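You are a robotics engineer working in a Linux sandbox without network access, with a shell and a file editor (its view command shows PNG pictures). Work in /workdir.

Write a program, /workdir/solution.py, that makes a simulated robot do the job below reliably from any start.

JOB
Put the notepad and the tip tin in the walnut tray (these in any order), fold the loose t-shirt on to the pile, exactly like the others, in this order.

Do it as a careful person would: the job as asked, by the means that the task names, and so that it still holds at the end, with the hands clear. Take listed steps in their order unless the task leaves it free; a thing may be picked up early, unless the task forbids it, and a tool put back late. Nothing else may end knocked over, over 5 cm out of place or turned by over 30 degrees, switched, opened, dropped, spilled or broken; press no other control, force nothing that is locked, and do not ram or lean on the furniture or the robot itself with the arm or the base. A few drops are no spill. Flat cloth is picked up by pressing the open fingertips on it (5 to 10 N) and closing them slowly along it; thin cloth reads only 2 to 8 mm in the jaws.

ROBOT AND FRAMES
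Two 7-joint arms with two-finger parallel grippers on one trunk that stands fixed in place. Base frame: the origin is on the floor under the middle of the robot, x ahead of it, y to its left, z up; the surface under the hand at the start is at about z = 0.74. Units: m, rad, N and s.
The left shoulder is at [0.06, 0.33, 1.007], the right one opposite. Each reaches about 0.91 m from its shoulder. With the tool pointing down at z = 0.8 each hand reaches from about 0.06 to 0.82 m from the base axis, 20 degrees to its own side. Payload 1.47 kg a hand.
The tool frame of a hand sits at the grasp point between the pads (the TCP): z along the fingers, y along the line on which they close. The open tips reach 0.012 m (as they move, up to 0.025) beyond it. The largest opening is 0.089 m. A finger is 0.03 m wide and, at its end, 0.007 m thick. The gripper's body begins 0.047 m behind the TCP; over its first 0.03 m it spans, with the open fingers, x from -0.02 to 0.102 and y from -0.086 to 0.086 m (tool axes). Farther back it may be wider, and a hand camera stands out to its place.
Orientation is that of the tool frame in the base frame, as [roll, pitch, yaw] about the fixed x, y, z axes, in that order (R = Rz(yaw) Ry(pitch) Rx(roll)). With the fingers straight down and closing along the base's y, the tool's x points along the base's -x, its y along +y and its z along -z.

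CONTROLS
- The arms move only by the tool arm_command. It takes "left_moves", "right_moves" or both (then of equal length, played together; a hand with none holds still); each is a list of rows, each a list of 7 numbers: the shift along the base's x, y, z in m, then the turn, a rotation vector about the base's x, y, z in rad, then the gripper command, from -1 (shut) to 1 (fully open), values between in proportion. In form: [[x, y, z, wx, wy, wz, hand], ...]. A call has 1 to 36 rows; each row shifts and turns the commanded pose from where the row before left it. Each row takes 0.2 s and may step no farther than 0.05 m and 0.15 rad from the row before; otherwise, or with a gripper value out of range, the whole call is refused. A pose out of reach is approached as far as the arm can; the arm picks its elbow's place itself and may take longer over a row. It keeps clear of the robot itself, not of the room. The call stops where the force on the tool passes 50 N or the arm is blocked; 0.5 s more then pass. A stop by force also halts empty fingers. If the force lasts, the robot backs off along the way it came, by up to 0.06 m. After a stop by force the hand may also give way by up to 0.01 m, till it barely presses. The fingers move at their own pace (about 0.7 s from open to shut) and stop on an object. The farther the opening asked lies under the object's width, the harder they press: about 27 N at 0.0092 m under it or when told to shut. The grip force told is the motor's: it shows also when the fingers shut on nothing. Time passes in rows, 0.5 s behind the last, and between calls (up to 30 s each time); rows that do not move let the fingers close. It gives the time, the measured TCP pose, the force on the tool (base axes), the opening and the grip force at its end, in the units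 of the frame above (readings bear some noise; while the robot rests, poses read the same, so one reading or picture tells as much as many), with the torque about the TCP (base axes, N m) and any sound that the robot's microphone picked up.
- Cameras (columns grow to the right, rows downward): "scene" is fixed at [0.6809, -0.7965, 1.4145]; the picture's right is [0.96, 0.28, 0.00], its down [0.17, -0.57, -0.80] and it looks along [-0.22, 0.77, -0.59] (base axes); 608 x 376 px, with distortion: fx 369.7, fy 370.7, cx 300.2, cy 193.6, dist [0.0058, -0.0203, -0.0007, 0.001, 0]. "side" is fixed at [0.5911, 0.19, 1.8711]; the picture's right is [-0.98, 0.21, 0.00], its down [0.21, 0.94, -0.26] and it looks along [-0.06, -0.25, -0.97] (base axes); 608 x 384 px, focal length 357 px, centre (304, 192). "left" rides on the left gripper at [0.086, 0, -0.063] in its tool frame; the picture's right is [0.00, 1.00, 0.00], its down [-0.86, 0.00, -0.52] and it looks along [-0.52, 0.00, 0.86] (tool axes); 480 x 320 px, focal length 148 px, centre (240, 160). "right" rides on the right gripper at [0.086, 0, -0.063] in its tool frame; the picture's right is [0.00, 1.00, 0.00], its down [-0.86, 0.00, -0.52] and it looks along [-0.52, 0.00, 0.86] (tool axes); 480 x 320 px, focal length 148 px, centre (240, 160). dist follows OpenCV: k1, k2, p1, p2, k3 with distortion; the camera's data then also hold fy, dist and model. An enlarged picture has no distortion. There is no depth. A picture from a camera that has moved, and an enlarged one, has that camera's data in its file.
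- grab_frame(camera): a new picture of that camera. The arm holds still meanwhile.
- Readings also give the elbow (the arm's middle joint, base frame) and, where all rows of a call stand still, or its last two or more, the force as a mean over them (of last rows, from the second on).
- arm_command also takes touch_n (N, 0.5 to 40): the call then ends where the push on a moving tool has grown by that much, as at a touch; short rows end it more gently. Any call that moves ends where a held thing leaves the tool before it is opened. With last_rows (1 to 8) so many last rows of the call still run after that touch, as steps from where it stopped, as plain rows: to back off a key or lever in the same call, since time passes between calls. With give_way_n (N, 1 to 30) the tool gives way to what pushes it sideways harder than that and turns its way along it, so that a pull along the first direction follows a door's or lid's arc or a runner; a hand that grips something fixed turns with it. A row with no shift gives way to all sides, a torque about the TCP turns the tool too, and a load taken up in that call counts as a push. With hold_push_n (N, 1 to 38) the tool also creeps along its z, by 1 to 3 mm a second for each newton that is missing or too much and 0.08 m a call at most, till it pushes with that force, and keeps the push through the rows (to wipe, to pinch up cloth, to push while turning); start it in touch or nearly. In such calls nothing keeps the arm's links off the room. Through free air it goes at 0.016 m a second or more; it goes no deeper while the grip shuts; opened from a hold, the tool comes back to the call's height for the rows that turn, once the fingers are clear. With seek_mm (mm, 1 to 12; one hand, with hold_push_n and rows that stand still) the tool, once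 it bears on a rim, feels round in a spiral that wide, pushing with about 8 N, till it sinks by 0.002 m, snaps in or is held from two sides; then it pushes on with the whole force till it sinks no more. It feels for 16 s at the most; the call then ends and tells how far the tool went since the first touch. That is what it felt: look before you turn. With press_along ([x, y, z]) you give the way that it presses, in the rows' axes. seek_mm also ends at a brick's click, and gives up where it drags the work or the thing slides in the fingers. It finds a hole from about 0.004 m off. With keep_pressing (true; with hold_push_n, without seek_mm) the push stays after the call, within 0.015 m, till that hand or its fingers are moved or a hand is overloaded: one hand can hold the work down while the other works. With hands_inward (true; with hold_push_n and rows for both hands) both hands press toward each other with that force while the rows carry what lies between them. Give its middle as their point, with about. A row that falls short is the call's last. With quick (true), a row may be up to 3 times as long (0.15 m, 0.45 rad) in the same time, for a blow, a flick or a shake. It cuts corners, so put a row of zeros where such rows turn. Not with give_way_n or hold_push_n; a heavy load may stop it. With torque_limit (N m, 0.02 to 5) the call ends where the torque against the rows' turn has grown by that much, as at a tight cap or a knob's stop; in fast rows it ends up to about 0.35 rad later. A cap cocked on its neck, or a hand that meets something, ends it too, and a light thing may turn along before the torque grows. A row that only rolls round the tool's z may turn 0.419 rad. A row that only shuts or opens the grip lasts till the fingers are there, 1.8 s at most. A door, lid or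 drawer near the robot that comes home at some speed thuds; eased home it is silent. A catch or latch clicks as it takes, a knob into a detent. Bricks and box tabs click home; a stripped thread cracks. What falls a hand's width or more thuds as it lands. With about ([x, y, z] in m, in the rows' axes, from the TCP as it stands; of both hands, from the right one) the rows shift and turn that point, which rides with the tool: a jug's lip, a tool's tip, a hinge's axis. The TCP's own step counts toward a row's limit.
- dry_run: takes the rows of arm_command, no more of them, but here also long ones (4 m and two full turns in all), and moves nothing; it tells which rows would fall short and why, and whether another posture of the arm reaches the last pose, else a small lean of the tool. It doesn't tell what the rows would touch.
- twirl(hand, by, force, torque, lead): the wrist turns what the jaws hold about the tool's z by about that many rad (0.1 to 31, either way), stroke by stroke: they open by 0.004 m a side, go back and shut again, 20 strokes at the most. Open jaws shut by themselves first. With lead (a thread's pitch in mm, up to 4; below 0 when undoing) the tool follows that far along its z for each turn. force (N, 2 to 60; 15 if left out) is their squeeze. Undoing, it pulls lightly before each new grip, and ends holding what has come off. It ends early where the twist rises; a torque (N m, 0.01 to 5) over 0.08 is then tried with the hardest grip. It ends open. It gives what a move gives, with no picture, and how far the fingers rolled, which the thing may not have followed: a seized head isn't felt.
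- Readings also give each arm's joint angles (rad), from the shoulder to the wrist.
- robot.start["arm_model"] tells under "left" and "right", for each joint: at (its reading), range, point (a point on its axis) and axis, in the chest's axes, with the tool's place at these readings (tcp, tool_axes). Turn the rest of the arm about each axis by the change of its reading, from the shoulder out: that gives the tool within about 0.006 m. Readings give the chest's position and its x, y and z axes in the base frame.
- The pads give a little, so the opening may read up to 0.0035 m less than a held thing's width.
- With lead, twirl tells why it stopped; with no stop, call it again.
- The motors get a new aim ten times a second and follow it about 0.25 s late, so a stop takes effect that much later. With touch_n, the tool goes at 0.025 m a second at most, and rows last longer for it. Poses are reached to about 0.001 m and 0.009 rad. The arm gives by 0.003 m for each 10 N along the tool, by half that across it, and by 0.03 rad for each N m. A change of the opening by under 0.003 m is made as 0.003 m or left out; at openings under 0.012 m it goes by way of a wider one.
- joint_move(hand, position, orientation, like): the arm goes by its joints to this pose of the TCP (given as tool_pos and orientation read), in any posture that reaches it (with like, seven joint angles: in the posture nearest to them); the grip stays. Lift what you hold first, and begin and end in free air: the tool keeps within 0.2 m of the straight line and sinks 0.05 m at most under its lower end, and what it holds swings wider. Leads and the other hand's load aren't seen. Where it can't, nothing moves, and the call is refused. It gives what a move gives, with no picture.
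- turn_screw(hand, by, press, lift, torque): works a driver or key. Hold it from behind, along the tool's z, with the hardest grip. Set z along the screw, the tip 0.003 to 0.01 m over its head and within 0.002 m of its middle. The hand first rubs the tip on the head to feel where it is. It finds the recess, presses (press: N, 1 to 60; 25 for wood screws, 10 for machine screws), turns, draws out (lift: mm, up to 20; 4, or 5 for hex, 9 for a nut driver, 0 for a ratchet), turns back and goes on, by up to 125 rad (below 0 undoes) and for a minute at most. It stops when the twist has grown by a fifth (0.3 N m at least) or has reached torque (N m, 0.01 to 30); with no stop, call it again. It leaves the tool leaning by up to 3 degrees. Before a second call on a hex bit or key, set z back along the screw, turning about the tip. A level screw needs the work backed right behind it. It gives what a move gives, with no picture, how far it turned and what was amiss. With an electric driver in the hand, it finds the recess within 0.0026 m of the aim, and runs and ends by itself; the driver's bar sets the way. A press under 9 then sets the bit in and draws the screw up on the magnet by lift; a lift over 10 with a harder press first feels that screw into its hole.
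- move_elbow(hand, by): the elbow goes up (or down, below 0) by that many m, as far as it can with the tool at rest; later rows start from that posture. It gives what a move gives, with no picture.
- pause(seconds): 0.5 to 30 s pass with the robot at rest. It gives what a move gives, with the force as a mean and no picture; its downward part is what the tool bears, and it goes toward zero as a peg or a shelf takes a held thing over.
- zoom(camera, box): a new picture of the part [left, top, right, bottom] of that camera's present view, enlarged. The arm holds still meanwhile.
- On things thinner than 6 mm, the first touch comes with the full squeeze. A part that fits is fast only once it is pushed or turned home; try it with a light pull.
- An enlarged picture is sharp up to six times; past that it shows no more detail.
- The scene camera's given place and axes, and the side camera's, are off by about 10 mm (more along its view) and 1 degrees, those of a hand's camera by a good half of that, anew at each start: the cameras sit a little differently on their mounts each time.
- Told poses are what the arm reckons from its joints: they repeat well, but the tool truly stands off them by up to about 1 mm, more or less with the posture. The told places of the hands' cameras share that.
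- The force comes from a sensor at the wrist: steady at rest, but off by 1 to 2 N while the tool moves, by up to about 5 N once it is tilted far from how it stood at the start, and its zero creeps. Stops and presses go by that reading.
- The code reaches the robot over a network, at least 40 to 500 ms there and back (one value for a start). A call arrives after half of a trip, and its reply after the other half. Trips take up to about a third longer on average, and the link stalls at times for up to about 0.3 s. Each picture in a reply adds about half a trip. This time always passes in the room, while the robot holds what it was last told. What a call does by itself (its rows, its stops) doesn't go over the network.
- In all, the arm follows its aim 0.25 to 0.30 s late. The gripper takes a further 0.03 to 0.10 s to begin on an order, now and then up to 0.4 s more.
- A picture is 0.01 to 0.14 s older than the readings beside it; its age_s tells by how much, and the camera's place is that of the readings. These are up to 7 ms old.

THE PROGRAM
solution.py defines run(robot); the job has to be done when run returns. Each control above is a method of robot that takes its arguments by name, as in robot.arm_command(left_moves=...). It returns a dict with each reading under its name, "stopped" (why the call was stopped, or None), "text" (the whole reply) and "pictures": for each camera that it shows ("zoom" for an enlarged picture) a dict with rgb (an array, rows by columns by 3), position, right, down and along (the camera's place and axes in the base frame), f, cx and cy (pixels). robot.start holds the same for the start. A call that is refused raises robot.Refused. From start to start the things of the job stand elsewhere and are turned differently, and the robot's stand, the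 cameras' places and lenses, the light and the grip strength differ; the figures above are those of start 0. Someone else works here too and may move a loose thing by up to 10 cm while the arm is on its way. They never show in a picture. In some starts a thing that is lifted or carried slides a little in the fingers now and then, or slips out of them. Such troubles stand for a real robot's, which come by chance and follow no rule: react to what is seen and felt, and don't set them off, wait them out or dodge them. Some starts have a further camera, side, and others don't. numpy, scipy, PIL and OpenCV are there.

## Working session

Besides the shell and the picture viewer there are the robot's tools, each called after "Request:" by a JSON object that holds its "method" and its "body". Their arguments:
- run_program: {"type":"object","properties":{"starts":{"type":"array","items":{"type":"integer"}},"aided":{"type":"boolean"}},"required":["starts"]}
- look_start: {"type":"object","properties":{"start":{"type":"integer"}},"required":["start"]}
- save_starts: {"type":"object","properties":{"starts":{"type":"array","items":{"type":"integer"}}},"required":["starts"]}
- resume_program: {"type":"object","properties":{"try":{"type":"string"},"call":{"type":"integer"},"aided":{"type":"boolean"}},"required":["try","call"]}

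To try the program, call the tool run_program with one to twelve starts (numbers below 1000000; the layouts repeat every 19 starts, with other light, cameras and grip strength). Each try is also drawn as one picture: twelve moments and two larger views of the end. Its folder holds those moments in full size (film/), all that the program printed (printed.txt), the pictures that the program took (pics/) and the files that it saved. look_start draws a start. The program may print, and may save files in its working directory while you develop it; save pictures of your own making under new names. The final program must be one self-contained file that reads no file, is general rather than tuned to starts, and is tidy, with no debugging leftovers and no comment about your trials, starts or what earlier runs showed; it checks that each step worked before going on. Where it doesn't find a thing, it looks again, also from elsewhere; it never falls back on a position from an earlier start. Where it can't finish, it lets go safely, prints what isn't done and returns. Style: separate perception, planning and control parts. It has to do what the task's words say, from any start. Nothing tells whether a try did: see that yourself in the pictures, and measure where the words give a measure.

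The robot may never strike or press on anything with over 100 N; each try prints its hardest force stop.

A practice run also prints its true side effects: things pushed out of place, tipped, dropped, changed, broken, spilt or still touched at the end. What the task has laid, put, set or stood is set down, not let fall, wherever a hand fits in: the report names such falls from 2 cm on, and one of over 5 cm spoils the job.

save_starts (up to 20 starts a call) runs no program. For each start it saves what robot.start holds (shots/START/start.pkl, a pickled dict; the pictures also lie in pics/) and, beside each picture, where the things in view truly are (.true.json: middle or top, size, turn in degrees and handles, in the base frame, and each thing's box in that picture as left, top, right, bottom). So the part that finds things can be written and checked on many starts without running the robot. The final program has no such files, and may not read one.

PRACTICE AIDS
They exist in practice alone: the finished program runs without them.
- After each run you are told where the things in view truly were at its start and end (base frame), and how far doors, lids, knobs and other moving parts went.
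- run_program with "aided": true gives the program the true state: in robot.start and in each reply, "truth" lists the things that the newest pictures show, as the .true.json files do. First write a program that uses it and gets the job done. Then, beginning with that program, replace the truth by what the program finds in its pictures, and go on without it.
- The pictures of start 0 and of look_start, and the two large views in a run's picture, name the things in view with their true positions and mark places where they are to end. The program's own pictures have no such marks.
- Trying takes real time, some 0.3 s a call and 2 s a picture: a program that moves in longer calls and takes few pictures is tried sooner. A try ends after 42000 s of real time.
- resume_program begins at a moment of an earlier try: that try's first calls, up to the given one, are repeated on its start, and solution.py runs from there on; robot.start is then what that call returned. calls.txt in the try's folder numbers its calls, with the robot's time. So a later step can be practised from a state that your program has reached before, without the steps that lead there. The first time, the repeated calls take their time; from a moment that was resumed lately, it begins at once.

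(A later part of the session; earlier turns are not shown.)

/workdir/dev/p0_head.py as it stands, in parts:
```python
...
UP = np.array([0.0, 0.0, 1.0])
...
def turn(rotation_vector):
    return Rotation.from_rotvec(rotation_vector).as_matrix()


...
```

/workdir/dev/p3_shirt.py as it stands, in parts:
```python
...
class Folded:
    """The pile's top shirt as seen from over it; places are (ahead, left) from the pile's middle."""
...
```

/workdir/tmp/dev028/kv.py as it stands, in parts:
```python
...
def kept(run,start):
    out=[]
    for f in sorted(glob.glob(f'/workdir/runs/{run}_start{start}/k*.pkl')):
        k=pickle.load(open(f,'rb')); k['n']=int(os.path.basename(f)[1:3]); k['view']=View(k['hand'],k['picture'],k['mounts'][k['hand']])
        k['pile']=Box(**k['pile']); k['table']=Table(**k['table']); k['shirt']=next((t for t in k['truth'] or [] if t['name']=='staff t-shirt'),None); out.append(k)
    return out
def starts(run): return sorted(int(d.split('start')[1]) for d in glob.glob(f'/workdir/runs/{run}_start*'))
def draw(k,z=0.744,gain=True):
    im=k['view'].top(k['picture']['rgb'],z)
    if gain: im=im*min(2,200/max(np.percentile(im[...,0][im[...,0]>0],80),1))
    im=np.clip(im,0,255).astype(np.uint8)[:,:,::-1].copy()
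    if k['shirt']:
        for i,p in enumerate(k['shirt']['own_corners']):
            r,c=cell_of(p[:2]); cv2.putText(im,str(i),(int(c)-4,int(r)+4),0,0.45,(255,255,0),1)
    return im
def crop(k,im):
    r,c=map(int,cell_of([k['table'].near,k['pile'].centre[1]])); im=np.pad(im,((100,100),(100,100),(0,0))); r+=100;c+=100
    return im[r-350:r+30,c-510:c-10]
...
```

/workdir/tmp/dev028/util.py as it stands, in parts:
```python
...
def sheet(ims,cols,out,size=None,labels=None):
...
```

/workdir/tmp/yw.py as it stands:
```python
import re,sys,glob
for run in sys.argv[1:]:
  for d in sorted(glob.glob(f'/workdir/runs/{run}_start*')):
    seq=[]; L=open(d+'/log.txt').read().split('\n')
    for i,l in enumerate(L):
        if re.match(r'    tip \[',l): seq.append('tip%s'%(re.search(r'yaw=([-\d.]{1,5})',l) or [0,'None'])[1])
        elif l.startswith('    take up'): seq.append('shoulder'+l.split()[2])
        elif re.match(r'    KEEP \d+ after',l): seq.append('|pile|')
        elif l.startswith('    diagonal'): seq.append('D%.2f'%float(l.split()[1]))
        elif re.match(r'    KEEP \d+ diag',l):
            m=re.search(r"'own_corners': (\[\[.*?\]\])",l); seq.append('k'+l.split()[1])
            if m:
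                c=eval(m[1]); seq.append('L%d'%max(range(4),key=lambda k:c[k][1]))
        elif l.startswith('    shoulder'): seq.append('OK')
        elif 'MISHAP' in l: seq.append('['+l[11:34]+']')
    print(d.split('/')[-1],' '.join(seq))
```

View /workdir/tmp/a.png

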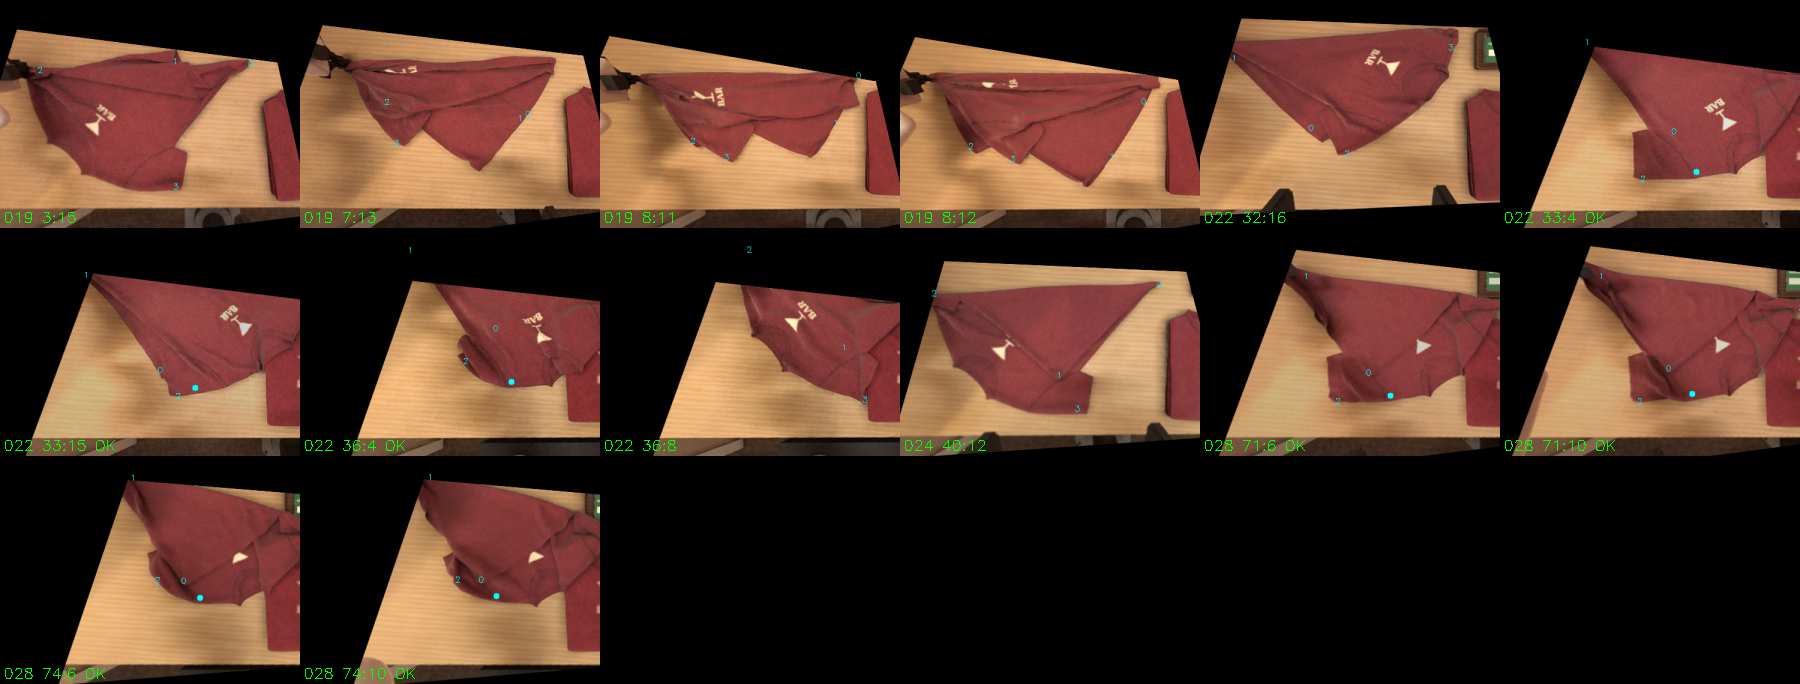

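```bash
cd /workdir; python3 tmp/yw.py 019 022 024 | cut -c1-260; python3 - <<'E'
exec(open('/workdir/dev/kv.py').read().split("if __name__")[0])
ims=[];labs=[]
for run,s,ns in (('019',10,(5,6,7)),('019',13,(4,5,6)),('019',17,(4,5,6)),('022',19,(6,7,8)),('022',20,(5,6,7)),('022',24,(5,6,7)),('028',65,(7,8,9)),('024',46,(8,9,10))):
    for k in kept(run,s):
        if k['n'] in ns: ims.append(crop(k,draw(k))); labs.append(f"{run} {s}:{k['n']} {k['tag']}")
sheet(ims,6,'/workdir/tmp/a.png',size=(300,228),labels=labs)
E
```

```text
019_start0 tip1.372 D0.78 k3 L1 OK [a hand did not get to i] [a hand did not get to i] [a hand does not get alo]
019_start1 tip1.241 D0.79 k3 L1 OK |pile|
019_start10 tip1.113 D0.74 k3 L1 D0.75 k4 L1 D0.77 k5 L1 OK [the second tuck spoilt ] tip-1.36 D0.79 k12 L1 OK |pile|
019_start13 tip0.617 D0.74 k3 L1 D0.78 k4 L1 OK |pile|
019_start14 tip1.182 D0.74 k3 L1 D0.68 k4 L1 D0.60 k5 L1 [it does not open out] tip-0.55 [a move ended early (sto] tip0.560 [a move ended early (sto]
019_start17 tip0.852 D0.73 k3 L1 D0.69 k4 L1 D0.71 k5 L1 [it does not open out] tip0.928 tip-0.68 [a move ended early (sto] tip-0.69 D0.84 k10 L1 D0.83 k11 L1 [it does not open out]
019_start18 tip1.258 D0.79 k3 L1 OK |pile|
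019_start2 tip0.989 D0.80 k3 L1 OK |pile|
019_start3 tip1.124 D0.77 k3 L1 OK [a hand does not get alo] tip-1.89 [a hand does not get alo] tip0.332 D0.71 k15 L2 [the left hand is not at]
019_start5 tip0.628 D0.77 k3 L1 OK |pile|
019_start7 tip1.104 D0.78 k3 L1 OK [the cloth could not be ] tip-1.65 [a hand does not get alo] tip0.852 D0.68 k13 L2 [the left hand is not at]
019_start8 tip1.234 D0.76 k3 L1 OK [the cloth could not be ] tip-1.16 D0.69 k11 L2 D0.72 k12 L2 D0.71 k13 L2 [it does not open out]
022_start19 tip1.372 D0.74 k4 L1 D0.73 k5 L1 D0.75 k6 L1 OK [it does not lie flat] [it does not lie flat]
022_start20 tip1.273 D0.74 k4 L1 D0.79 k5 L1 OK [it does not lie flat] [it does not lie flat]
022_start21 tip0.973 D0.77 k4 L1 OK |pile| |pile| [forced redo] tip-0.66 D0.76 k14 L1 OK |pile| |pile|
022_start22 tip1.092 D0.78 k4 L1 OK |pile| |pile| [forced redo] tip-0.83 D0.79 k14 L1 OK [the first tuck spoilt i]
022_start24 tip0.679 D0.73 k4 L1 D0.78 k5 L1 OK [the first tuck spoilt i] [it does not lie flat] tip-1.29 D0.79 k14 L1 OK |pile| |pile| [forced redo]
022_start26 tip1.141 D0.77 k4 L1 OK |pile| |pile| [forced redo] tip-1.14 D0.79 k14 L1 D0.77 k15 L1 OK |pile| |pile|
022_start27 tip1.226 D0.77 k4 L1 OK [the second tuck spoilt ] tip-0.36 tip-1.70 D0.77 k11 L1 OK |pile| |pile| [forced redo]
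022_start29 tip1.120 D0.78 k4 L1 OK |pile| |pile| [forced redo] tip-0.88 D0.77 k14 L1 OK |pile| |pile|
022_start32 tip0.636 D0.79 k4 L1 OK |pile| |pile| [forced redo] tip-0.22 D0.75 k14 L1 D0.74 k15 L1 D0.73 k16 L1 tip-1.15 tip-1.92 D0.71 k20 L1 D0.70 k21 L1 D0.71 k22 L1 [late]
022_start33 tip1.182 D0.77 k4 L1 OK |pile| |pile| [forced redo] tip-1.05 D0.77 k15 L1 tip0.472 tip-1.11 D0.75 k19 L1 [late]
022_start35 tip1.076 D0.76 k4 L1 OK |pile| |pile| [forced redo] tip-1.08 D0.79 k14 L1 OK |pile| |pile|
022_start36 tip0.871 D0.77 k4 L1 tip-0.92 tip-0.96 D0.69 k8 L2 tip1.105 D0.63 k11 L0 tip1.373 tip-1.47 D0.73 k15 L0 [it does not open out]
024_start40 tip1.028 D0.72 k4 L1 [it did not open out fac] tip-1.64 tip-1.87 D0.76 k8 L1 [it did not open out fac] tip-0.25 tip0.702 D0.74 k12 L2 [it did not open out fac]
024_start41 tip1.112 D0.76 k4 L1 OK [the cloth could not be ]
024_start42 tip1.154 D0.71 k4 L1 [it did not open out fac] tip-0.65 tip-0.70 D0.68 k8 L1 [it did not open out fac] tip-1.33 tip-1.75 D0.76 k12 L0 [it did not open out fac]
024_start44 tip1.000 D0.73 k4 L1 [it did not open out fac] tip-0.58 tip-1.78 D0.77 k8 L1 [it did not open out fac] shoulder-1 tip-1.34 [a move ended early (sto]
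024_start46 tip1.258 D0.73 k4 L1 [it did not open out fac] tip-0.77 tip0.887 D0.75 k8 L1 OK [it does not lie flat]
024_start47 tip0.900 D0.78 k4 L1 OK [a hand does not get alo]
024_start49 tip0.857 D0.78 k4 L1 OK |pile|
024_start50 tip1.036 D0.78 k4 L1 OK |pile|
024_start52 tip1.188 [a move ended early (sto] tip1.225 tip2.101 D0.62 k6 L3 [it did not open out fac] tip-0.90 tip-0.58 D0.76 k10 L2 [it did not open out fac]
024_start53 tip1.499 D0.78 k4 L1 OK |pile|
024_start55 tip0.944 D0.75 k4 L1 [it did not open out fac] tip0.866 tip-1.19 D0.76 k8 L0 [it did not open out fac]
024_start56 tip1.280 D0.75 k4 L1 [it did not open out fac] tip-1.17 tip-1.72 D0.78 k8 L1 OK |pile|
```

View /workdir/tmp/a.png

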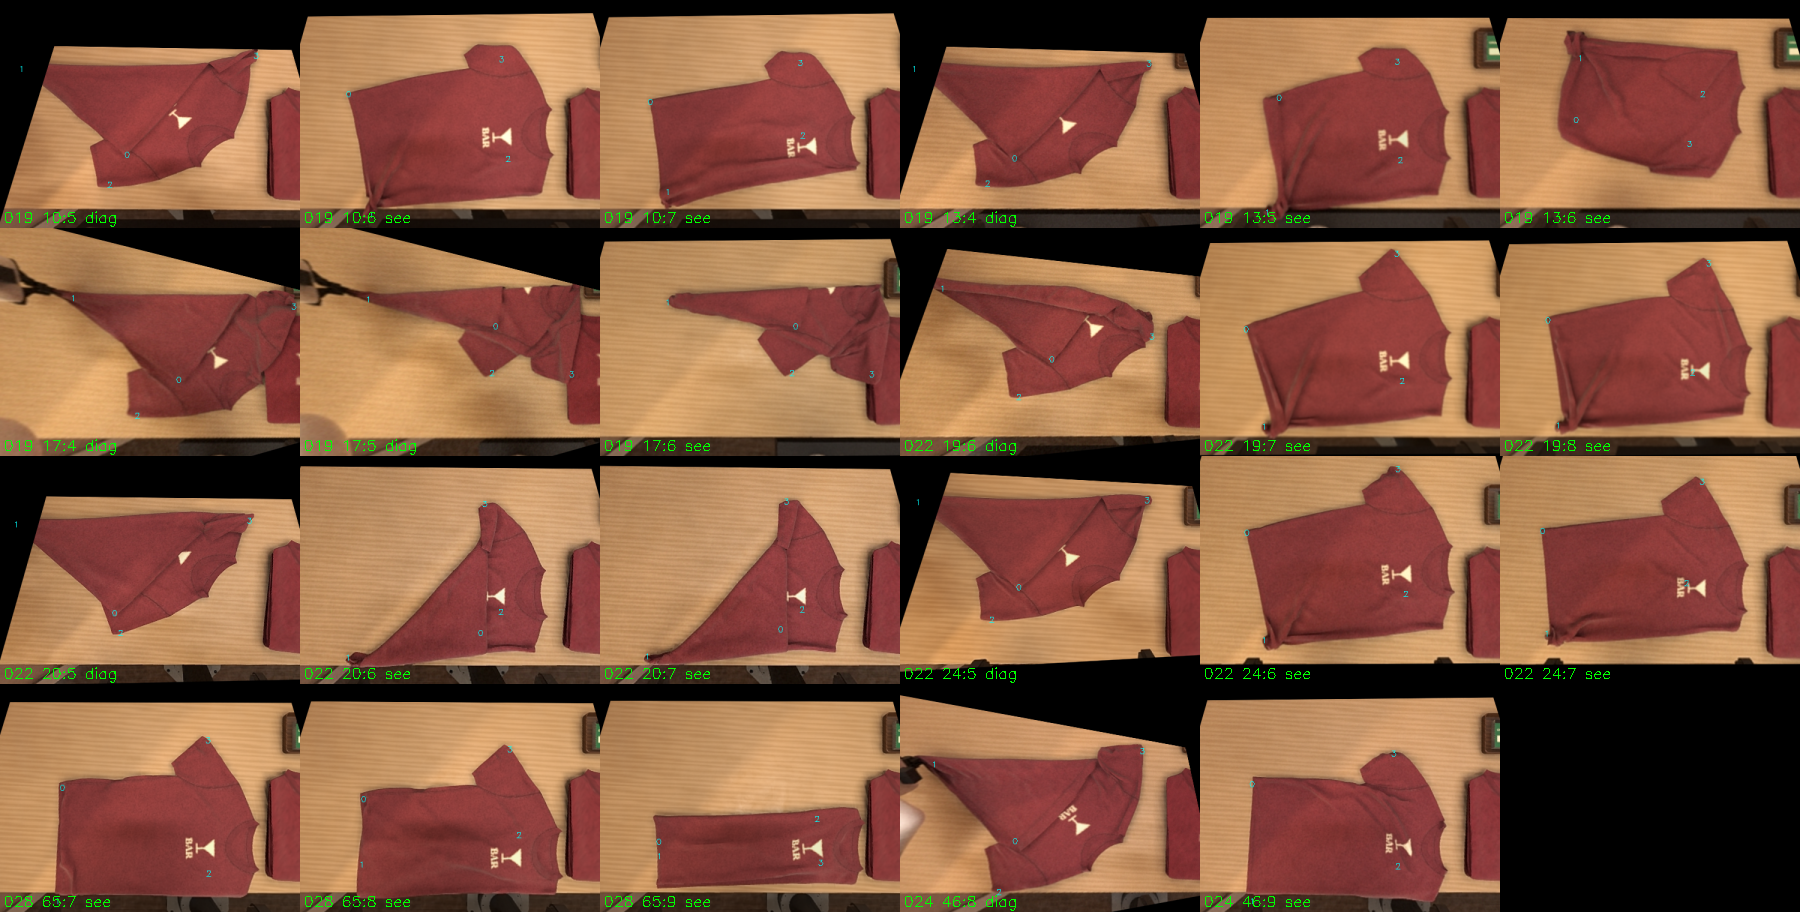

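```bash
cd /workdir; python3 tmp/cp2.py 019 022 024 2>&1 | cut -c1-260; cat tmp/fe.py; cat tmp/fo.py; python3 tmp/fo.py 022 after 2>&1 | cut -c1-300;  python3 tmp/fo.py 024 after 2>&1 | cut -c1-300
```

```text
019 0 None lean ['0.0', '0.25'] L 4.1>3.5(4s z32>29) 8.4>7.2(4s z31>30) | R 4.1>3.5(4s z33>32) 7.2>7.2(4s z32>32) |     gap 0.1557 out [ 0.121 -0.001  0.39 ] [ 0.279 
019 1 None lean ['0.0', '0.25'] L 6.8>6.5(8s z31>30) | R 6.1>4.6(8s z33>32) 8.0>7.2(4s z35>32) |     gap 0.1474 out [ 0.204 -0.016  0.39 ] [ 0.558 
019 2 None lean ['0.0', '0.25'] L 8.0>7.7(8s z29>29) | R 5.9>5.3(8s z33>31) 8.0>7.7(4s z34>32) |     gap 0.1572 out [ 0.181 -0.007  0.39 ] [ 0.586 
019 3 None lean ['0.0', '0.25'] L 8.1>7.5(8s z29>29) | R 4.4>4.0(8s z34>31) 5.6>5.6(3s z35>31) |     gap 0.1447 out [0.192 0.021 0.39 ] [ 0.951 -0.
019 5 None lean ['0.0', '0.25'] L 6.2>5.1(4s z32>30) 8.2>7.0(4s z32>30) | R 5.1>4.7(4s z33>32) 8.2>7.0(4s z33>32) |     gap 0.1387 out [0.205 0.001 0.39 ] [ 0.617 -0.
019 7 None lean ['0.0', '0.25'] L 3.5>3.5(9s z32>26) 3.8>3.8(5s z32>26) 3.8>3.8(5s z31>27) 9.0>4.5(8s z32>27) | R 6.4>6.1(9s z32>33) |     MISHAP the cloth could not be pinched
019 8 None lean ['0.0', '0.4499'] L 3.6>3.6(4s z31>26) 4.0>4.0(4s z31>26) 4.0>4.0(4s z31>27) 4.4>4.4(4s z32>26) | R 7.2>6.4(4s z34>34) |     MISHAP the cloth could not be pinched
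019 10 23 lean ['0.0', '0.25'] L 3.5>3.5(8s z31>29) 7.3>6.7(4s z31>30) | R 7.5>7.3(8s z34>32) | turn -0.04 logo [-0.03   0.005] pl  20 w 0.330
019 13 None lean ['0.0', '0.25'] L 6.4>6.0(8s z31>28) | R 4.4>4.4(8s z34>32) 7.6>7.1(4s z34>31) |     gap 0.1575 out [0.205 0.014 0.39 ] [ 0.703 -0.
019 18 None lean ['0.0', '0.25'] L 4.1>3.7(4s z31>30) 6.7>5.9(3s z31>31) | R 6.7>6.3(4s z32>30) |     gap 0.1572 out [ 0.205 -0.01   0.39 ] [ 0.789 
022 21 8 lean ['0.0', '0.25'] L 8.5>7.5(4s z30>30) | R 4.8>4.4(4s z33>31) 7.5>7.2(3s z34>32) | turn -0.15 logo [-0.044 -0.015] pl  36 w 0.311
022 21 18 lean ['0.0', '0.25'] L 8.1>6.0(3s z28>29) | R 6.8>6.8(3s z29>32) | turn -0.08 logo [-0.022 -0.001] pl  32 w 0.315
022 22 8 lean ['0.0', '0.25'] L 4.8>4.4(4s z28>29) 8.0>7.6(3s z31>29) | R 7.2>6.8(4s z33>32) | turn -0.04 logo [-0.036  0.011] pl  35 w 0.303
022 24 18 lean ['0.0', '0.25'] L 5.3>5.3(8s z30>29) 7.6>7.6(3s z31>30) | R 7.6>7.1(8s z34>32) | turn  0.15 logo [-0.043  0.018] pl  18 w 0.320
022 26 8 lean ['0.0', '0.3'] L 6.7>6.4(8s z29>31) | R 7.5>6.7(8s z29>31) | turn -0.02 logo [-0.022 -0.007] pl  14 w 0.312
022 26 19 lean ['0.0', '0.3999'] L 8.7>7.5(8s z30>31) | R 8.4>7.5(8s z34>32) | turn -0.03 logo [-0.025  0.004] pl  61 w 0.314
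022 27 15 lean ['0.0', '0.4999'] L 8.4>7.2(8s z30>30) | R 6.0>4.8(8s z33>32) 7.6>7.2(8s z37>32) | turn -0.10 logo [-0.03  -0.003] pl  13 w 0.308
022 29 8 lean ['0.0', '0.25'] L 7.2>6.8(8s z30>29) | R 6.4>4.4(8s z32>30) 7.6>7.2(8s z33>30) | turn -0.12 logo [-0.035 -0.002] pl  14 w 0.327
022 29 18 lean ['0.0', '0.25'] L 7.2>6.8(8s z30>30) | R 6.4>6.4(8s z31>28) | turn  0.05 logo [-0.029  0.001] pl  13 w 0.322
022 32 8 lean ['0.0', '0.25'] L 6.8>6.5(8s z28>31) | R 6.8>6.1(8s z30>32) | turn -0.02 logo [-0.018 -0.003] pl  12 w 0.304
022 33 9 lean ['0.0', '0.3999'] L 7.6>7.6(8s z28>29) | R 7.6>7.1(8s z31>33) | turn -0.02 logo [-0.012  0.004] pl  10 w 0.312
022 35 8 lean ['0.0', '0.25'] L 6.8>5.9(8s z30>29) | R 4.9>4.3(8s z33>31) 7.2>6.8(3s z33>31) | turn -0.13 logo [-0.027 -0.011] pl  11 w 0.312
022 35 18 lean ['0.0', '0.25'] L 8.5>7.6(8s z30>30) | R 7.2>6.8(8s z32>31) | turn  0.01 logo [-0.02   0.007] pl  13 w 0.315
024 41 None lean ['-0.3', '0.25'] L 4.3>4.0(9s z34>30) 4.0>4.0(5s z34>30) 4.3>4.0(5s z33>30) 4.9>4.9(9s z34>30) | R 3.6>3.6(9s z33>30) 4.9>4.3(5s z33>30) 4.3>4.3(5s z34>30) 8.8>7.9(9s z33>32) |     MISHAP the cloth could not be pinched
024 47 None lean ['-0.3', '0.25'] L 7.1>7.1(4s z33>32) | R 8.5>7.1(4s z32>32) |     MISHAP a hand does not get along its way
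024 49 9 lean ['-0.3', '0.25'] L 7.2>5.3(4s z32>32) 8.4>7.7(3s z33>32) | R 6.7>6.7(4s z34>30) | turn  0.09 logo [-0.026  0.02 ] pl  28 w 0.290
024 50 9 lean ['-0.3', '0.25'] L 8.5>8.0(4s z32>32) | R 8.0>6.7(4s z33>32) | turn -0.04 logo [-0.013 -0.006] pl  11 w 0.323
024 53 9 lean ['-0.3', '0.25'] L 8.8>7.5(8s z34>32) | R 4.7>4.5(8s z36>31) 7.5>7.3(3s z33>32) | turn -0.15 logo [-0.026 -0.022] pl  15 w 0.297
024 56 13 lean ['-0.3', '0.25'] L 5.3>4.9(3s z33>32) 8.0>7.6(4s z33>32) | R 8.0>6.8(3s z30>32) | turn  0.00 logo [-0.038  0.012] pl  50 w 0.280
import re,sys,glob
exec(open('/workdir/dev/kv.py').read().split("if __name__")[0])
ims=[];labs=[]
for spec in sys.argv[1:]:
    run,s,n=spec.split(':'); k=next(k for k in kept(run,s) if k['n']==int(n)); pile=k['pile']
    a,l=np.meshgrid(np.arange(0.23,-0.23,-0.001),np.arange(0.19,-0.19,-0.001),indexing='ij')
    P=pile.centre+a[...,None]*heading(pile.yaw)+l[...,None]*heading(pile.yaw+np.pi/2)
    v=k['view']; q=(np.concatenate([P,np.full(a.shape+(1,),0.792)],-1)-v.position)@v.matrix.T
    im=cv2.remap(np.asarray(k['picture']['rgb']),(q[...,0]/q[...,2]).astype('f'),(q[...,1]/q[...,2]).astype('f'),cv2.INTER_CUBIC).astype(float)
    im=np.clip(im*200/np.percentile(im[150:300,100:280,0],70),0,255).astype(np.uint8)[:,:,::-1].copy()
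    cv2.rectangle(im,(190-143,230-186),(190+143,230+186),(255,255,0),1)
    ims.append(im); labs.append(spec)
sheet(ims,int(os.environ.get('C',4)),'/workdir/tmp/a.png',size=(380,460),labels=labs)
exec(open('/workdir/dev/kv.py').read().split("if __name__")[0])
np.set_printoptions(precision=3,suppress=True,linewidth=200,floatmode='fixed',sign=' ')
run=sys.argv[1]; tags=sys.argv[2].split(',')
for s in sys.argv[3:] or starts(run):
    for k in kept(run,s):
        if k['tag'] in tags:
            f=Folded(k['view'],k['pile'],0.775 if k['tag']=='before' else 0.792); P=k['pile']; t=k['shirt']
            L=lambda q:(np.array(q)[...,:2]-P.centre)@turn(P.yaw*UP)[:2,:2]
            tr='' if not t or k['tag']=='before' else f"| T {L(t['corners']).min(0)} {L(t['corners']).max(0)[1]:.3f} neck {L(t['neck'])}"
            print(f"{s}:{k['n']:<2} {f.low} {f.high} pk {f.peaks.ravel()} logo {f.logo_share:.2f} {f.logo} {f.turned:5.2f} pl {f.pleat*1e3:3.0f}",tr, f.faults() if hasattr(f,'faults') else '')
21:8  [-0.214 -0.161] [ 0.163  0.150] pk [ 0.161  0.071  0.163 -0.065] logo 0.81 [-0.044 -0.015] -0.15 pl  36 | T [-0.202 -0.156] 0.148 neck [ 0.126 -0.029] ['sticks out', 'is off the middle', 'is askew', 'is pleated']
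21:18 [-0.193 -0.164] [ 0.165  0.151] pk [ 0.165  0.047  0.163 -0.065] logo 0.88 [-0.022 -0.001] -0.08 pl  32 | T [-0.182 -0.144] 0.139 neck [ 0.138 -0.001] ['sticks out', 'is too wide', 'is askew', 'has its collar out of shape', 'is pleated']
22:8  [-0.214 -0.154] [ 0.162  0.149] pk [ 0.160  0.071  0.162 -0.064] logo 0.86 [-0.036  0.011] -0.04 pl  35 | T [-0.205 -0.139] 0.143 neck [ 0.134  0.028] ['sticks out', 'is off the middle', 'is pleated']
24:18 [-0.221 -0.146] [ 0.163  0.174] pk [ 0.161  0.071  0.163 -0.063] logo 0.85 [-0.043  0.018]  0.15 pl  18 | T [-0.217 -0.144] 0.170 neck [ 0.134  0.045] ['sticks out', 'is too wide', 'is off the middle', 'is askew', 'is pleated']
26:8  [-0.191 -0.152] [ 0.176  0.159] pk [ 0.176  0.064  0.173 -0.074] logo 0.95 [-0.022 -0.007] -0.02 pl  14 | T [-0.179 -0.152] 0.152 neck [ 0.170  0.000] []
26:19 [-0.190 -0.163] [ 0.171  0.150] pk [ 0.171  0.056  0.171 -0.058] logo 0.90 [-0.025  0.004] -0.03 pl  61 | T [-0.183 -0.161] 0.149 neck [ 0.163  0.016] ['sticks out', 'is too wide', 'has its collar out of shape', 'is pleated']
27:15 [-0.210 -0.155] [ 0.166  0.153] pk [ 0.166  0.051  0.161 -0.063] logo 0.88 [-0.030 -0.003] -0.10 pl  13 | T [-0.207 -0.163] 0.147 neck [ 0.142 -0.020] ['sticks out', 'is askew', 'has its collar out of shape']
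29:8  [-0.212 -0.164] [ 0.164  0.163] pk [ 0.164  0.054  0.162 -0.064] logo 0.88 [-0.035 -0.002] -0.12 pl  14 | T [-0.202 -0.169] 0.158 neck [ 0.145 -0.018] ['sticks out', 'is too wide', 'is off the middle', 'is askew', 'has its collar out of shape']
29:18 [-0.197 -0.158] [ 0.170  0.164] pk [ 0.165  0.082  0.170 -0.056] logo 0.89 [-0.029  0.001]  0.05 pl  13 | T [-0.187 -0.152] 0.142 neck [ 0.163  0.015] ['sticks out', 'is too wide']
32:8  [-0.199 -0.145] [ 0.174  0.159] pk [ 0.174  0.068  0.165 -0.082] logo 0.99 [-0.018 -0.003] -0.02 pl  12 | T [-0.192 -0.140] 0.153 neck [ 0.151 -0.006] []
33:9  [-0.193 -0.155] [ 0.178  0.158] pk [ 0.178  0.076  0.169 -0.068] logo 0.92 [-0.012  0.004] -0.02 pl  10 | T [-0.179 -0.150] 0.154 neck [ 0.156  0.006] []
35:8  [-0.207 -0.160] [ 0.169  0.152] pk [ 0.169  0.043  0.161 -0.062] logo 0.94 [-0.027 -0.011] -0.13 pl  11 | T [-0.195 -0.159] 0.147 neck [ 0.143 -0.027] ['sticks out', 'is askew', 'has its collar out of shape']
35:18 [-0.192 -0.149] [ 0.175  0.166] pk [ 0.175  0.079  0.173 -0.061] logo 0.92 [-0.020  0.007]  0.01 pl  13 | T [-0.182 -0.144] 0.161 neck [ 0.162  0.010] ['sticks out', 'is too wide']
49:9  [-0.220 -0.136] [ 0.168  0.154] pk [ 0.158  0.072  0.168 -0.030] logo 0.95 [-0.026  0.020]  0.09 pl  28 | T [-0.201 -0.120] 0.148 neck [ 0.146  0.042] ['sticks out', 'is off the middle', 'is askew', 'has its collar out of shape', 'is pleated']
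50:9  [-0.190 -0.156] [ 0.183  0.168] pk [ 0.183  0.056  0.172 -0.094] logo 1.03 [-0.013 -0.006] -0.04 pl  11 | T [-0.178 -0.164] 0.151 neck [ 0.165 -0.018] ['sticks out', 'is too wide', 'has its collar out of shape']
53:9  [-0.205 -0.151] [ 0.174  0.146] pk [ 0.174  0.029  0.162 -0.064] logo 0.95 [-0.026 -0.022] -0.15 pl  15 | T [-0.196 -0.152] 0.140 neck [ 0.145 -0.042] ['sticks out', 'is off the middle', 'is askew', 'has its collar out of shape']
56:13 [-0.214 -0.135] [ 0.158  0.145] pk [ 0.155  0.070  0.158 -0.065] logo 0.69 [-0.038  0.012]  0.00 pl  50 | T [-0.200 -0.122] 0.145 neck [ 0.136  0.022] ['sticks out', 'hides its print', 'is off the middle', 'is pleated']
```

```bash
cd /workdir; python3 tmp/fe.py 022:26:1 022:26:8 022:32:8 022:33:9 022:29:18 022:35:18 022:21:18 024:50:9 022:26:19 022:35:8 022:29:8 024:49:9
```

```text
(no output)
```

View /workdir/tmp/a.png

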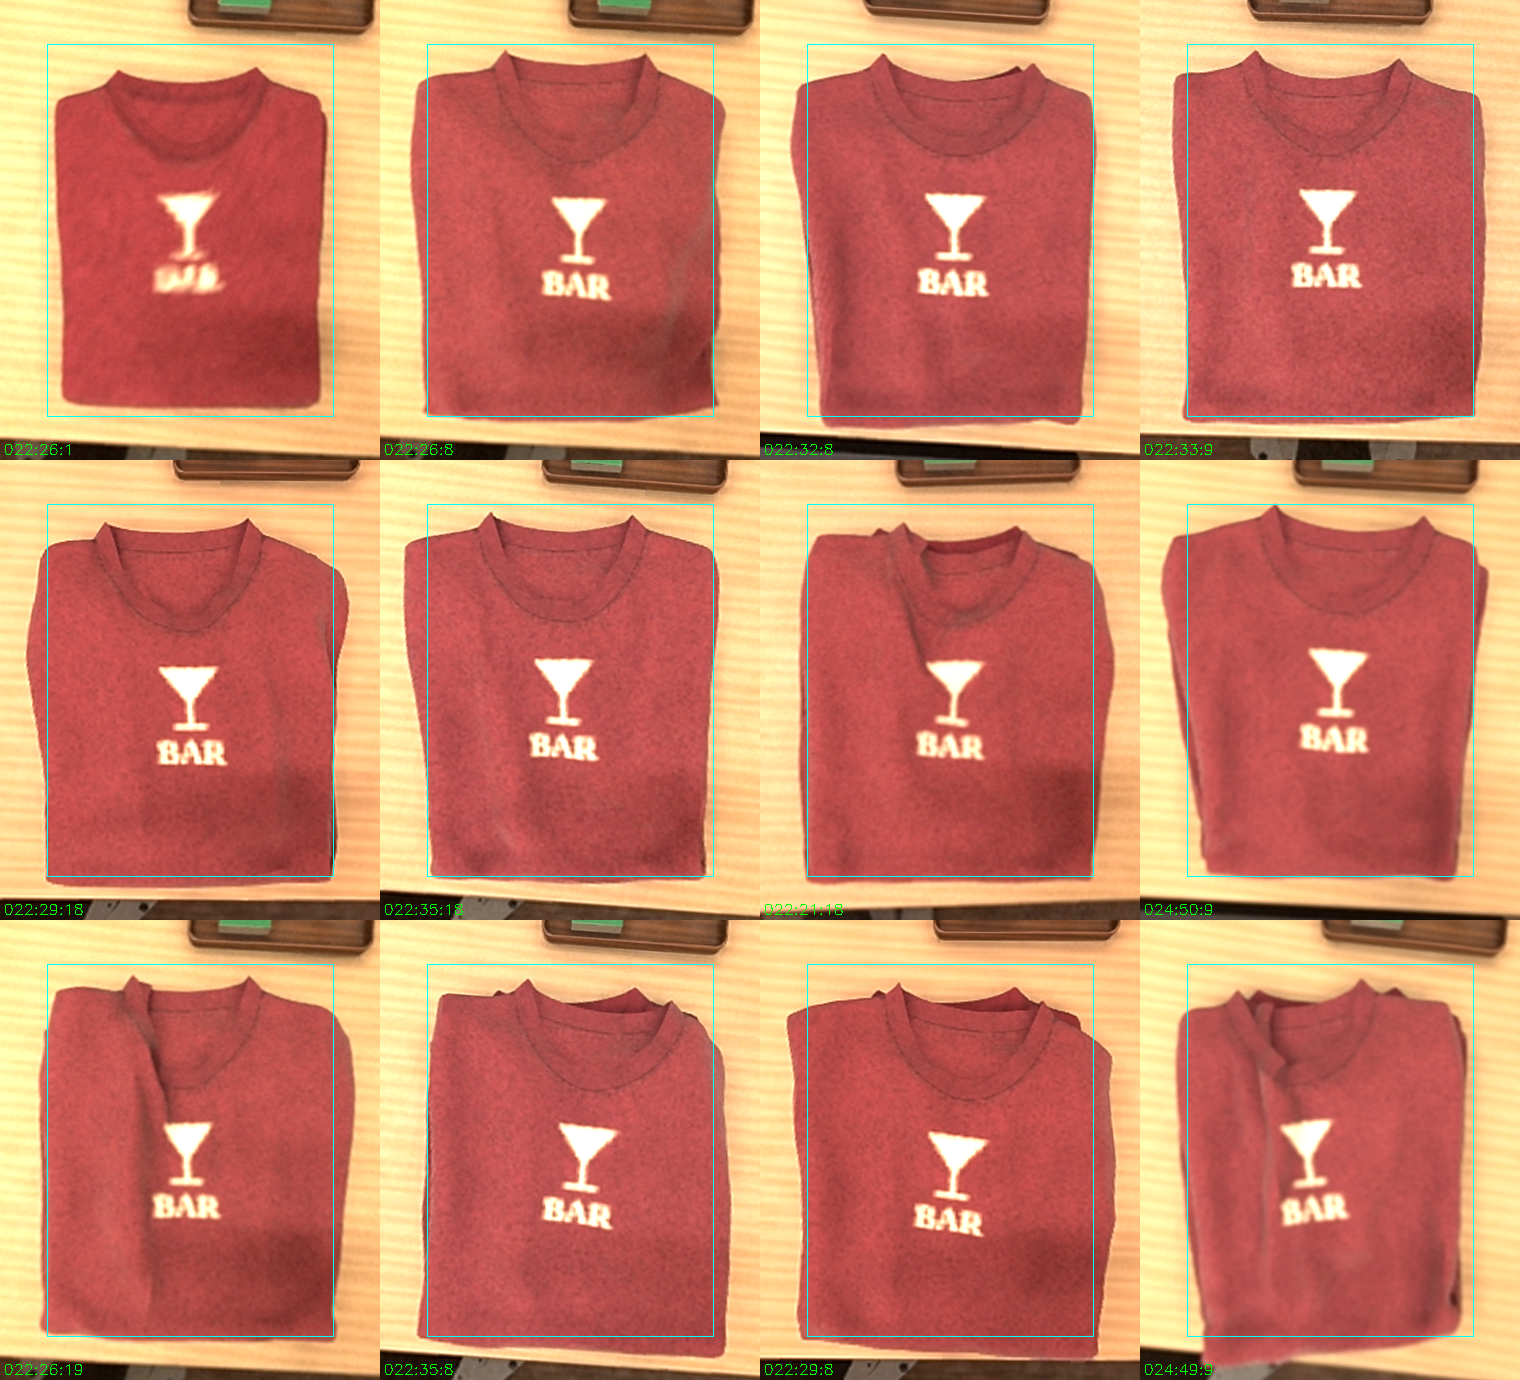

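```bash
cd /workdir; python3 - <<'E'
exec(open('/workdir/dev/kv.py').read().split("if __name__")[0])
np.set_printoptions(precision=3,suppress=True,linewidth=200)
first=True
for run in ('022','024'):
  for s in starts(run):
    for k in kept(run,s):
        if k['tag']=='after':
            t=k['shirt']; f=Folded(k['view'],k['pile'],0.792)
            if first: print(k['truth']); first=False
            P=k['pile']; L=lambda q:(np.array(q)[...,:2]-P.centre)@turn(P.yaw*UP)[:2,:2]
            print(run,s,k['n'],t.get('size'),'seen',f.high-f.low, L(t['corners']).ravel(), t.get('turn'))
E
```

```text
[{'name': 'notepad', 'centre': [0.859, -0.3, 0.752], 'size': [0.055, 0.09, 0.016], 'yaw': -90.0, 'tilt': 0, 'foot_top_z': [0.744, 0.76]}, {'name': 'walnut tray', 'top': [0.86, -0.34, 0.744], 'size': [0.192, 0.122], 'yaw': -90.0}, {'name': 'tip tin', 'centre': [0.862, -0.391, 0.762], 'size': [0.05, 0.05, 0.036], 'yaw': -94.0, 'tilt': 0, 'foot_top_z': [0.744, 0.78]}, {'name': 'staff t-shirt', 'centre': [0.533, -0.302, 0.792], 'corners': [[0.692, -0.169, 0.791], [0.404, -0.139, 0.806], [0.364, -0.423, 0.801], [0.665, -0.451, 0.786]], 'top_z': 0.83, 'own_corners': [[0.672, -0.247, 0.794], [0.681, -0.421, 0.792], [0.608, -0.34, 0.794], [0.614, -0.233, 0.794]], 'lies_open': 0.29, 'neck': [0.695, -0.325, 0.781]}, {'name': 'folded red t-shirt', 'centre': [0.565, -0.29, 0.769], 'size': [0.286, 0.372, 0.02], 'yaw': -92.0, 'tilt': 0, 'foot_top_z': [0.76, 0.779]}, {'name': 'folded red t-shirt', 'centre': [0.571, -0.301, 0.749], 'size': [0.286, 0.372, 0.02], 'yaw': -94.0, 'tilt': 0, 'foot_top_z': [0.736, 0.762]}]
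022 21 8 None seen [0.376 0.311] [ 0.118  0.127 -0.171  0.148 -0.202 -0.137  0.1   -0.156] None
022 21 18 None seen [0.358 0.315] [ 0.15   0.131 -0.181  0.139 -0.182 -0.134  0.125 -0.144] None
022 22 8 None seen [0.376 0.303] [ 0.123 -0.13   0.133  0.134 -0.205  0.143 -0.178 -0.139] None
022 24 18 None seen [0.384 0.32 ] [ 0.118 -0.144  0.104  0.17  -0.217  0.127 -0.185 -0.13 ] None
022 26 8 None seen [0.366 0.312] [ 0.129 -0.152  0.14   0.152 -0.179  0.145 -0.172 -0.146] None
022 26 19 None seen [0.361 0.314] [ 0.117 -0.161  0.148  0.129 -0.174  0.149 -0.183 -0.136] None
022 27 15 None seen [0.377 0.308] [ 0.133  0.147 -0.177  0.144 -0.207 -0.126  0.103 -0.163] None
022 29 8 None seen [0.376 0.327] [ 0.098 -0.169  0.132  0.158 -0.184  0.145 -0.202 -0.142] None
022 29 18 None seen [0.367 0.322] [ 0.122 -0.152  0.134  0.142 -0.184  0.14  -0.187 -0.14 ] None
022 32 8 None seen [0.373 0.304] [ 0.134 -0.14   0.141  0.153 -0.192  0.121 -0.185 -0.123] None
022 33 9 None seen [0.371 0.312] [ 0.136 -0.15   0.147  0.154 -0.179  0.143 -0.177 -0.14 ] None
022 35 8 None seen [0.376 0.312] [ 0.108 -0.159  0.15   0.123 -0.179  0.147 -0.195 -0.151] None
022 35 18 None seen [0.367 0.315] [ 0.134 -0.144  0.139  0.161 -0.18   0.136 -0.182 -0.126] None
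024 49 9 None seen [0.388 0.29 ] [ 0.144 -0.114  0.134  0.148 -0.201  0.125 -0.174 -0.12 ] None
024 50 9 None seen [0.373 0.323] [ 0.123 -0.164  0.149  0.151 -0.178  0.123 -0.177 -0.126] None
024 53 9 None seen [0.379 0.297] [ 0.139  0.14  -0.176  0.127 -0.196 -0.12   0.113 -0.152] None
024 56 13 None seen [0.371 0.28 ] [ 0.138 -0.11   0.118  0.145 -0.2    0.134 -0.184 -0.122] None
```

```bash
cd /workdir; python3 tmp/fo.py 028 before | cut -c1-120; grep -h "strip Box" runs/022_start*/log.txt | cut -c1-260 | head -20; cat tmp/hg.py; python3 tmp/hg.py 022
```

```text
57:1  [-0.185 -0.139] [ 0.168  0.143] pk [ 0.165  0.076  0.168 -0.064] logo 0.99 [-0.016  0.005] -0.01 pl  18  ['is plea
58:1  [-0.185 -0.142] [ 0.169  0.142] pk [ 0.166  0.072  0.169 -0.068] logo 0.90 [-0.016  0.003] -0.02 pl  21  ['is plea
59:1  [-0.184 -0.142] [ 0.170  0.142] pk [ 0.168  0.074  0.170 -0.068] logo 1.03 [-0.014  0.003] -0.02 pl  18  ['is plea
60:1  [-0.185 -0.142] [ 0.169  0.142] pk [ 0.167  0.074  0.169 -0.067] logo 0.91 [-0.016  0.003] -0.02 pl  25  ['is plea
62:1  [-0.184 -0.143] [ 0.170  0.140] pk [ 0.167  0.073  0.170 -0.067] logo 0.93 [-0.014  0.002] -0.02 pl  18  ['is plea
64:1  [-0.184 -0.141] [ 0.167  0.140] pk [ 0.165  0.072  0.167 -0.066] logo 0.88 [-0.015  0.003] -0.02 pl  21  ['is plea
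65:1  [-0.185 -0.140] [ 0.164  0.139] pk [ 0.162  0.072  0.164 -0.068] logo 0.97 [-0.019  0.003] -0.02 pl  18  ['is plea
67:1  [-0.185 -0.143] [ 0.171  0.141] pk [ 0.167  0.072  0.171 -0.068] logo 0.89 [-0.015  0.002] -0.02 pl  22  ['is plea
70:1  [-0.186 -0.141] [ 0.167  0.141] pk [ 0.165  0.072  0.167 -0.066] logo 0.96 [-0.017  0.003] -0.02 pl  17  ['is plea
71:1  [-0.185 -0.139] [ 0.166  0.141] pk [ 0.164  0.073  0.166 -0.065] logo 0.89 [-0.016  0.003] -0.01 pl  21  ['is plea
73:1  [-0.186 -0.143] [ 0.170  0.142] pk [ 0.167  0.074  0.170 -0.066] logo 0.86 [-0.015  0.003] -0.02 pl  26  ['is plea
74:1  [-0.184 -0.141] [ 0.168  0.140] pk [ 0.166  0.072  0.168 -0.066] logo 0.96 [-0.016  0.003] -0.02 pl  19  ['is plea
    strip Box(centre=([0.514, 0.563]), size=(0.68, 0.286), yaw=1.6569) 0.6909 [[0.148 0.147 0.144 0.142 0.141 0.142 0.145 0.148] [0.148 0.147 0.145 0.142 0.141 0.14  0.145 0.148]]
    strip Box(centre=([0.522, 0.56 ]), size=(0.68, 0.286), yaw=1.6411) 0.6904 [[0.143 0.144 0.144 0.144 0.141 0.139 0.143 0.142] [0.147 0.145 0.144 0.142 0.14  0.139 0.143 0.152]]
    strip Box(centre=([0.538, 0.601]), size=(0.68, 0.286), yaw=1.6209) 0.6861 [[0.148 0.14  0.14  0.138 0.138 0.138 0.138 0.144] [0.144 0.142 0.14  0.14  0.138 0.136 0.14  0.146]]
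    strip Box(centre=([0.475, 0.59 ]), size=(0.68, 0.286), yaw=1.6044) 0.6921 [[0.142 0.139 0.135 0.134 0.135 0.136 0.136 0.139] [0.135 0.136 0.138 0.137 0.134 0.134 0.137 0.138]]
    strip Box(centre=([0.509, 0.635]), size=(0.68, 0.286), yaw=1.5950) 0.6833 [[0.146 0.144 0.14  0.139 0.139 0.143 0.147 0.153] [0.141 0.143 0.142 0.142 0.14  0.142 0.148 0.152]]
    strip Box(centre=([0.494, 0.651]), size=(0.68, 0.286), yaw=1.6156) 0.6848 [[0.148 0.145 0.143 0.141 0.14  0.142 0.145 0.151] [0.145 0.144 0.142 0.141 0.141 0.141 0.146 0.146]]
    strip Box(centre=([0.511, 0.677]), size=(0.68, 0.286), yaw=1.6049) 0.6878 [[0.142 0.142 0.143 0.144 0.144 0.141 0.14  0.145] [0.144 0.143 0.142 0.141 0.141 0.138 0.143 0.149]]
    strip Box(centre=([0.456, 0.534]), size=(0.68, 0.286), yaw=1.6486) 0.6904 [[0.145 0.145 0.146 0.146 0.144 0.142 0.147 0.147] [0.151 0.148 0.146 0.144 0.144 0.144 0.147 0.151]]
    strip Box(centre=([0.466, 0.526]), size=(0.68, 0.286), yaw=1.6041) 0.6843 [[0.131 0.13  0.13  0.133 0.134 0.13  0.131 0.13 ] [0.136 0.133 0.131 0.128 0.127 0.129 0.138 0.145]]
    strip Box(centre=([0.463, 0.552]), size=(0.68, 0.286), yaw=1.6059) 0.6823 [[0.134 0.137 0.132 0.13  0.129 0.128 0.129 0.13 ] [0.141 0.138 0.132 0.127 0.126 0.127 0.132 0.144]]
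    strip Box(centre=([0.414, 0.844]), size=(0.68, 0.286), yaw=1.6565) 0.6802 [[0.146 0.137 0.14  0.14  0.137 0.136 0.139 0.142] [0.142 0.141 0.141 0.14  0.137 0.138 0.141 0.146]]
    strip Box(centre=([0.457, 0.565]), size=(0.68, 0.286), yaw=1.6368) 0.6826 [[0.152 0.145 0.144 0.143 0.143 0.144 0.143 0.149] [0.148 0.147 0.144 0.144 0.145 0.142 0.146 0.151]]
    strip Box(centre=([0.467, 0.576]), size=(0.68, 0.286), yaw=1.6058) 0.6873 [[0.142 0.137 0.136 0.134 0.133 0.134 0.137 0.142] [0.139 0.138 0.136 0.135 0.134 0.133 0.138 0.144]]
import sys,glob,pickle,re
exec(open('/workdir/dev/kv.py').read().split("if __name__")[0])
np.set_printoptions(precision=3,suppress=True,linewidth=200)
run=sys.argv[1]; ims=[]; labs=[]
for s in sys.argv[2:] or starts(run):
    for f in sorted(glob.glob(f'/workdir/runs/{run}_start{s}/h[0-9]*.pkl')):
        k=pickle.load(open(f,'rb')); P=Box(**k['pile']); t=next((t for t in k['truth'] if t['name']=='staff t-shirt'),None)
        L=lambda q:(np.array(q)-at(P.centre,0.78))@turn(P.yaw*UP)
        if t: print(s,'own',L(t['own_corners']).round(3).tolist(),'neck',L(t['neck']).round(3))
        p=k['pic']; q=at(P.point(0.2),0.98)-np.array(p['position']); u,v=(np.array([q@p['right'],q@p['down']])/(q@p['along'])*p['f']+(p['cx'],p['cy'])).astype(int)
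        im=np.pad(np.array(p['rgb']),((150,150),(150,150),(0,0)))[v:v+300,u:u+300,::-1]
        ims.append(im.copy()); labs.append(s if isinstance(s,str) else str(s))
sheet(ims,4,'/workdir/tmp/a.png',labels=labs,size=(480,480))Traceback (most recent call last):
  File "/workdir/tmp/hg.py", line 13, in <module>
    sheet(ims,4,'/workdir/tmp/a.png',labels=labs,size=(480,480))
    ~~~~~^^^^^^^^^^^^^^^^^^^^^^^^^^^^^^^^^^^^^^^^^^^^^^^^^^^^^^^
  File "/workdir/dev/util.py", line 42, in sheet
    cv2.imwrite(out,np.vstack([np.hstack(res[i:i+cols]) for i in range(0,len(res),cols)]))
                    ~~~~~~~~~^^^^^^^^^^^^^^^^^^^^^^^^^^^^^^^^^^^^^^^^^^^^^^^^^^^^^^^^^^^^
    return _nx.concatenate(arrs, 0, dtype=dtype, casting=casting)
           ~~~~~~~~~~~~~~~^^^^^^^^^^^^^^^^^^^^^^^^^^^^^^^^^^^^^^^
ValueError: need at least one array to concatenate
```

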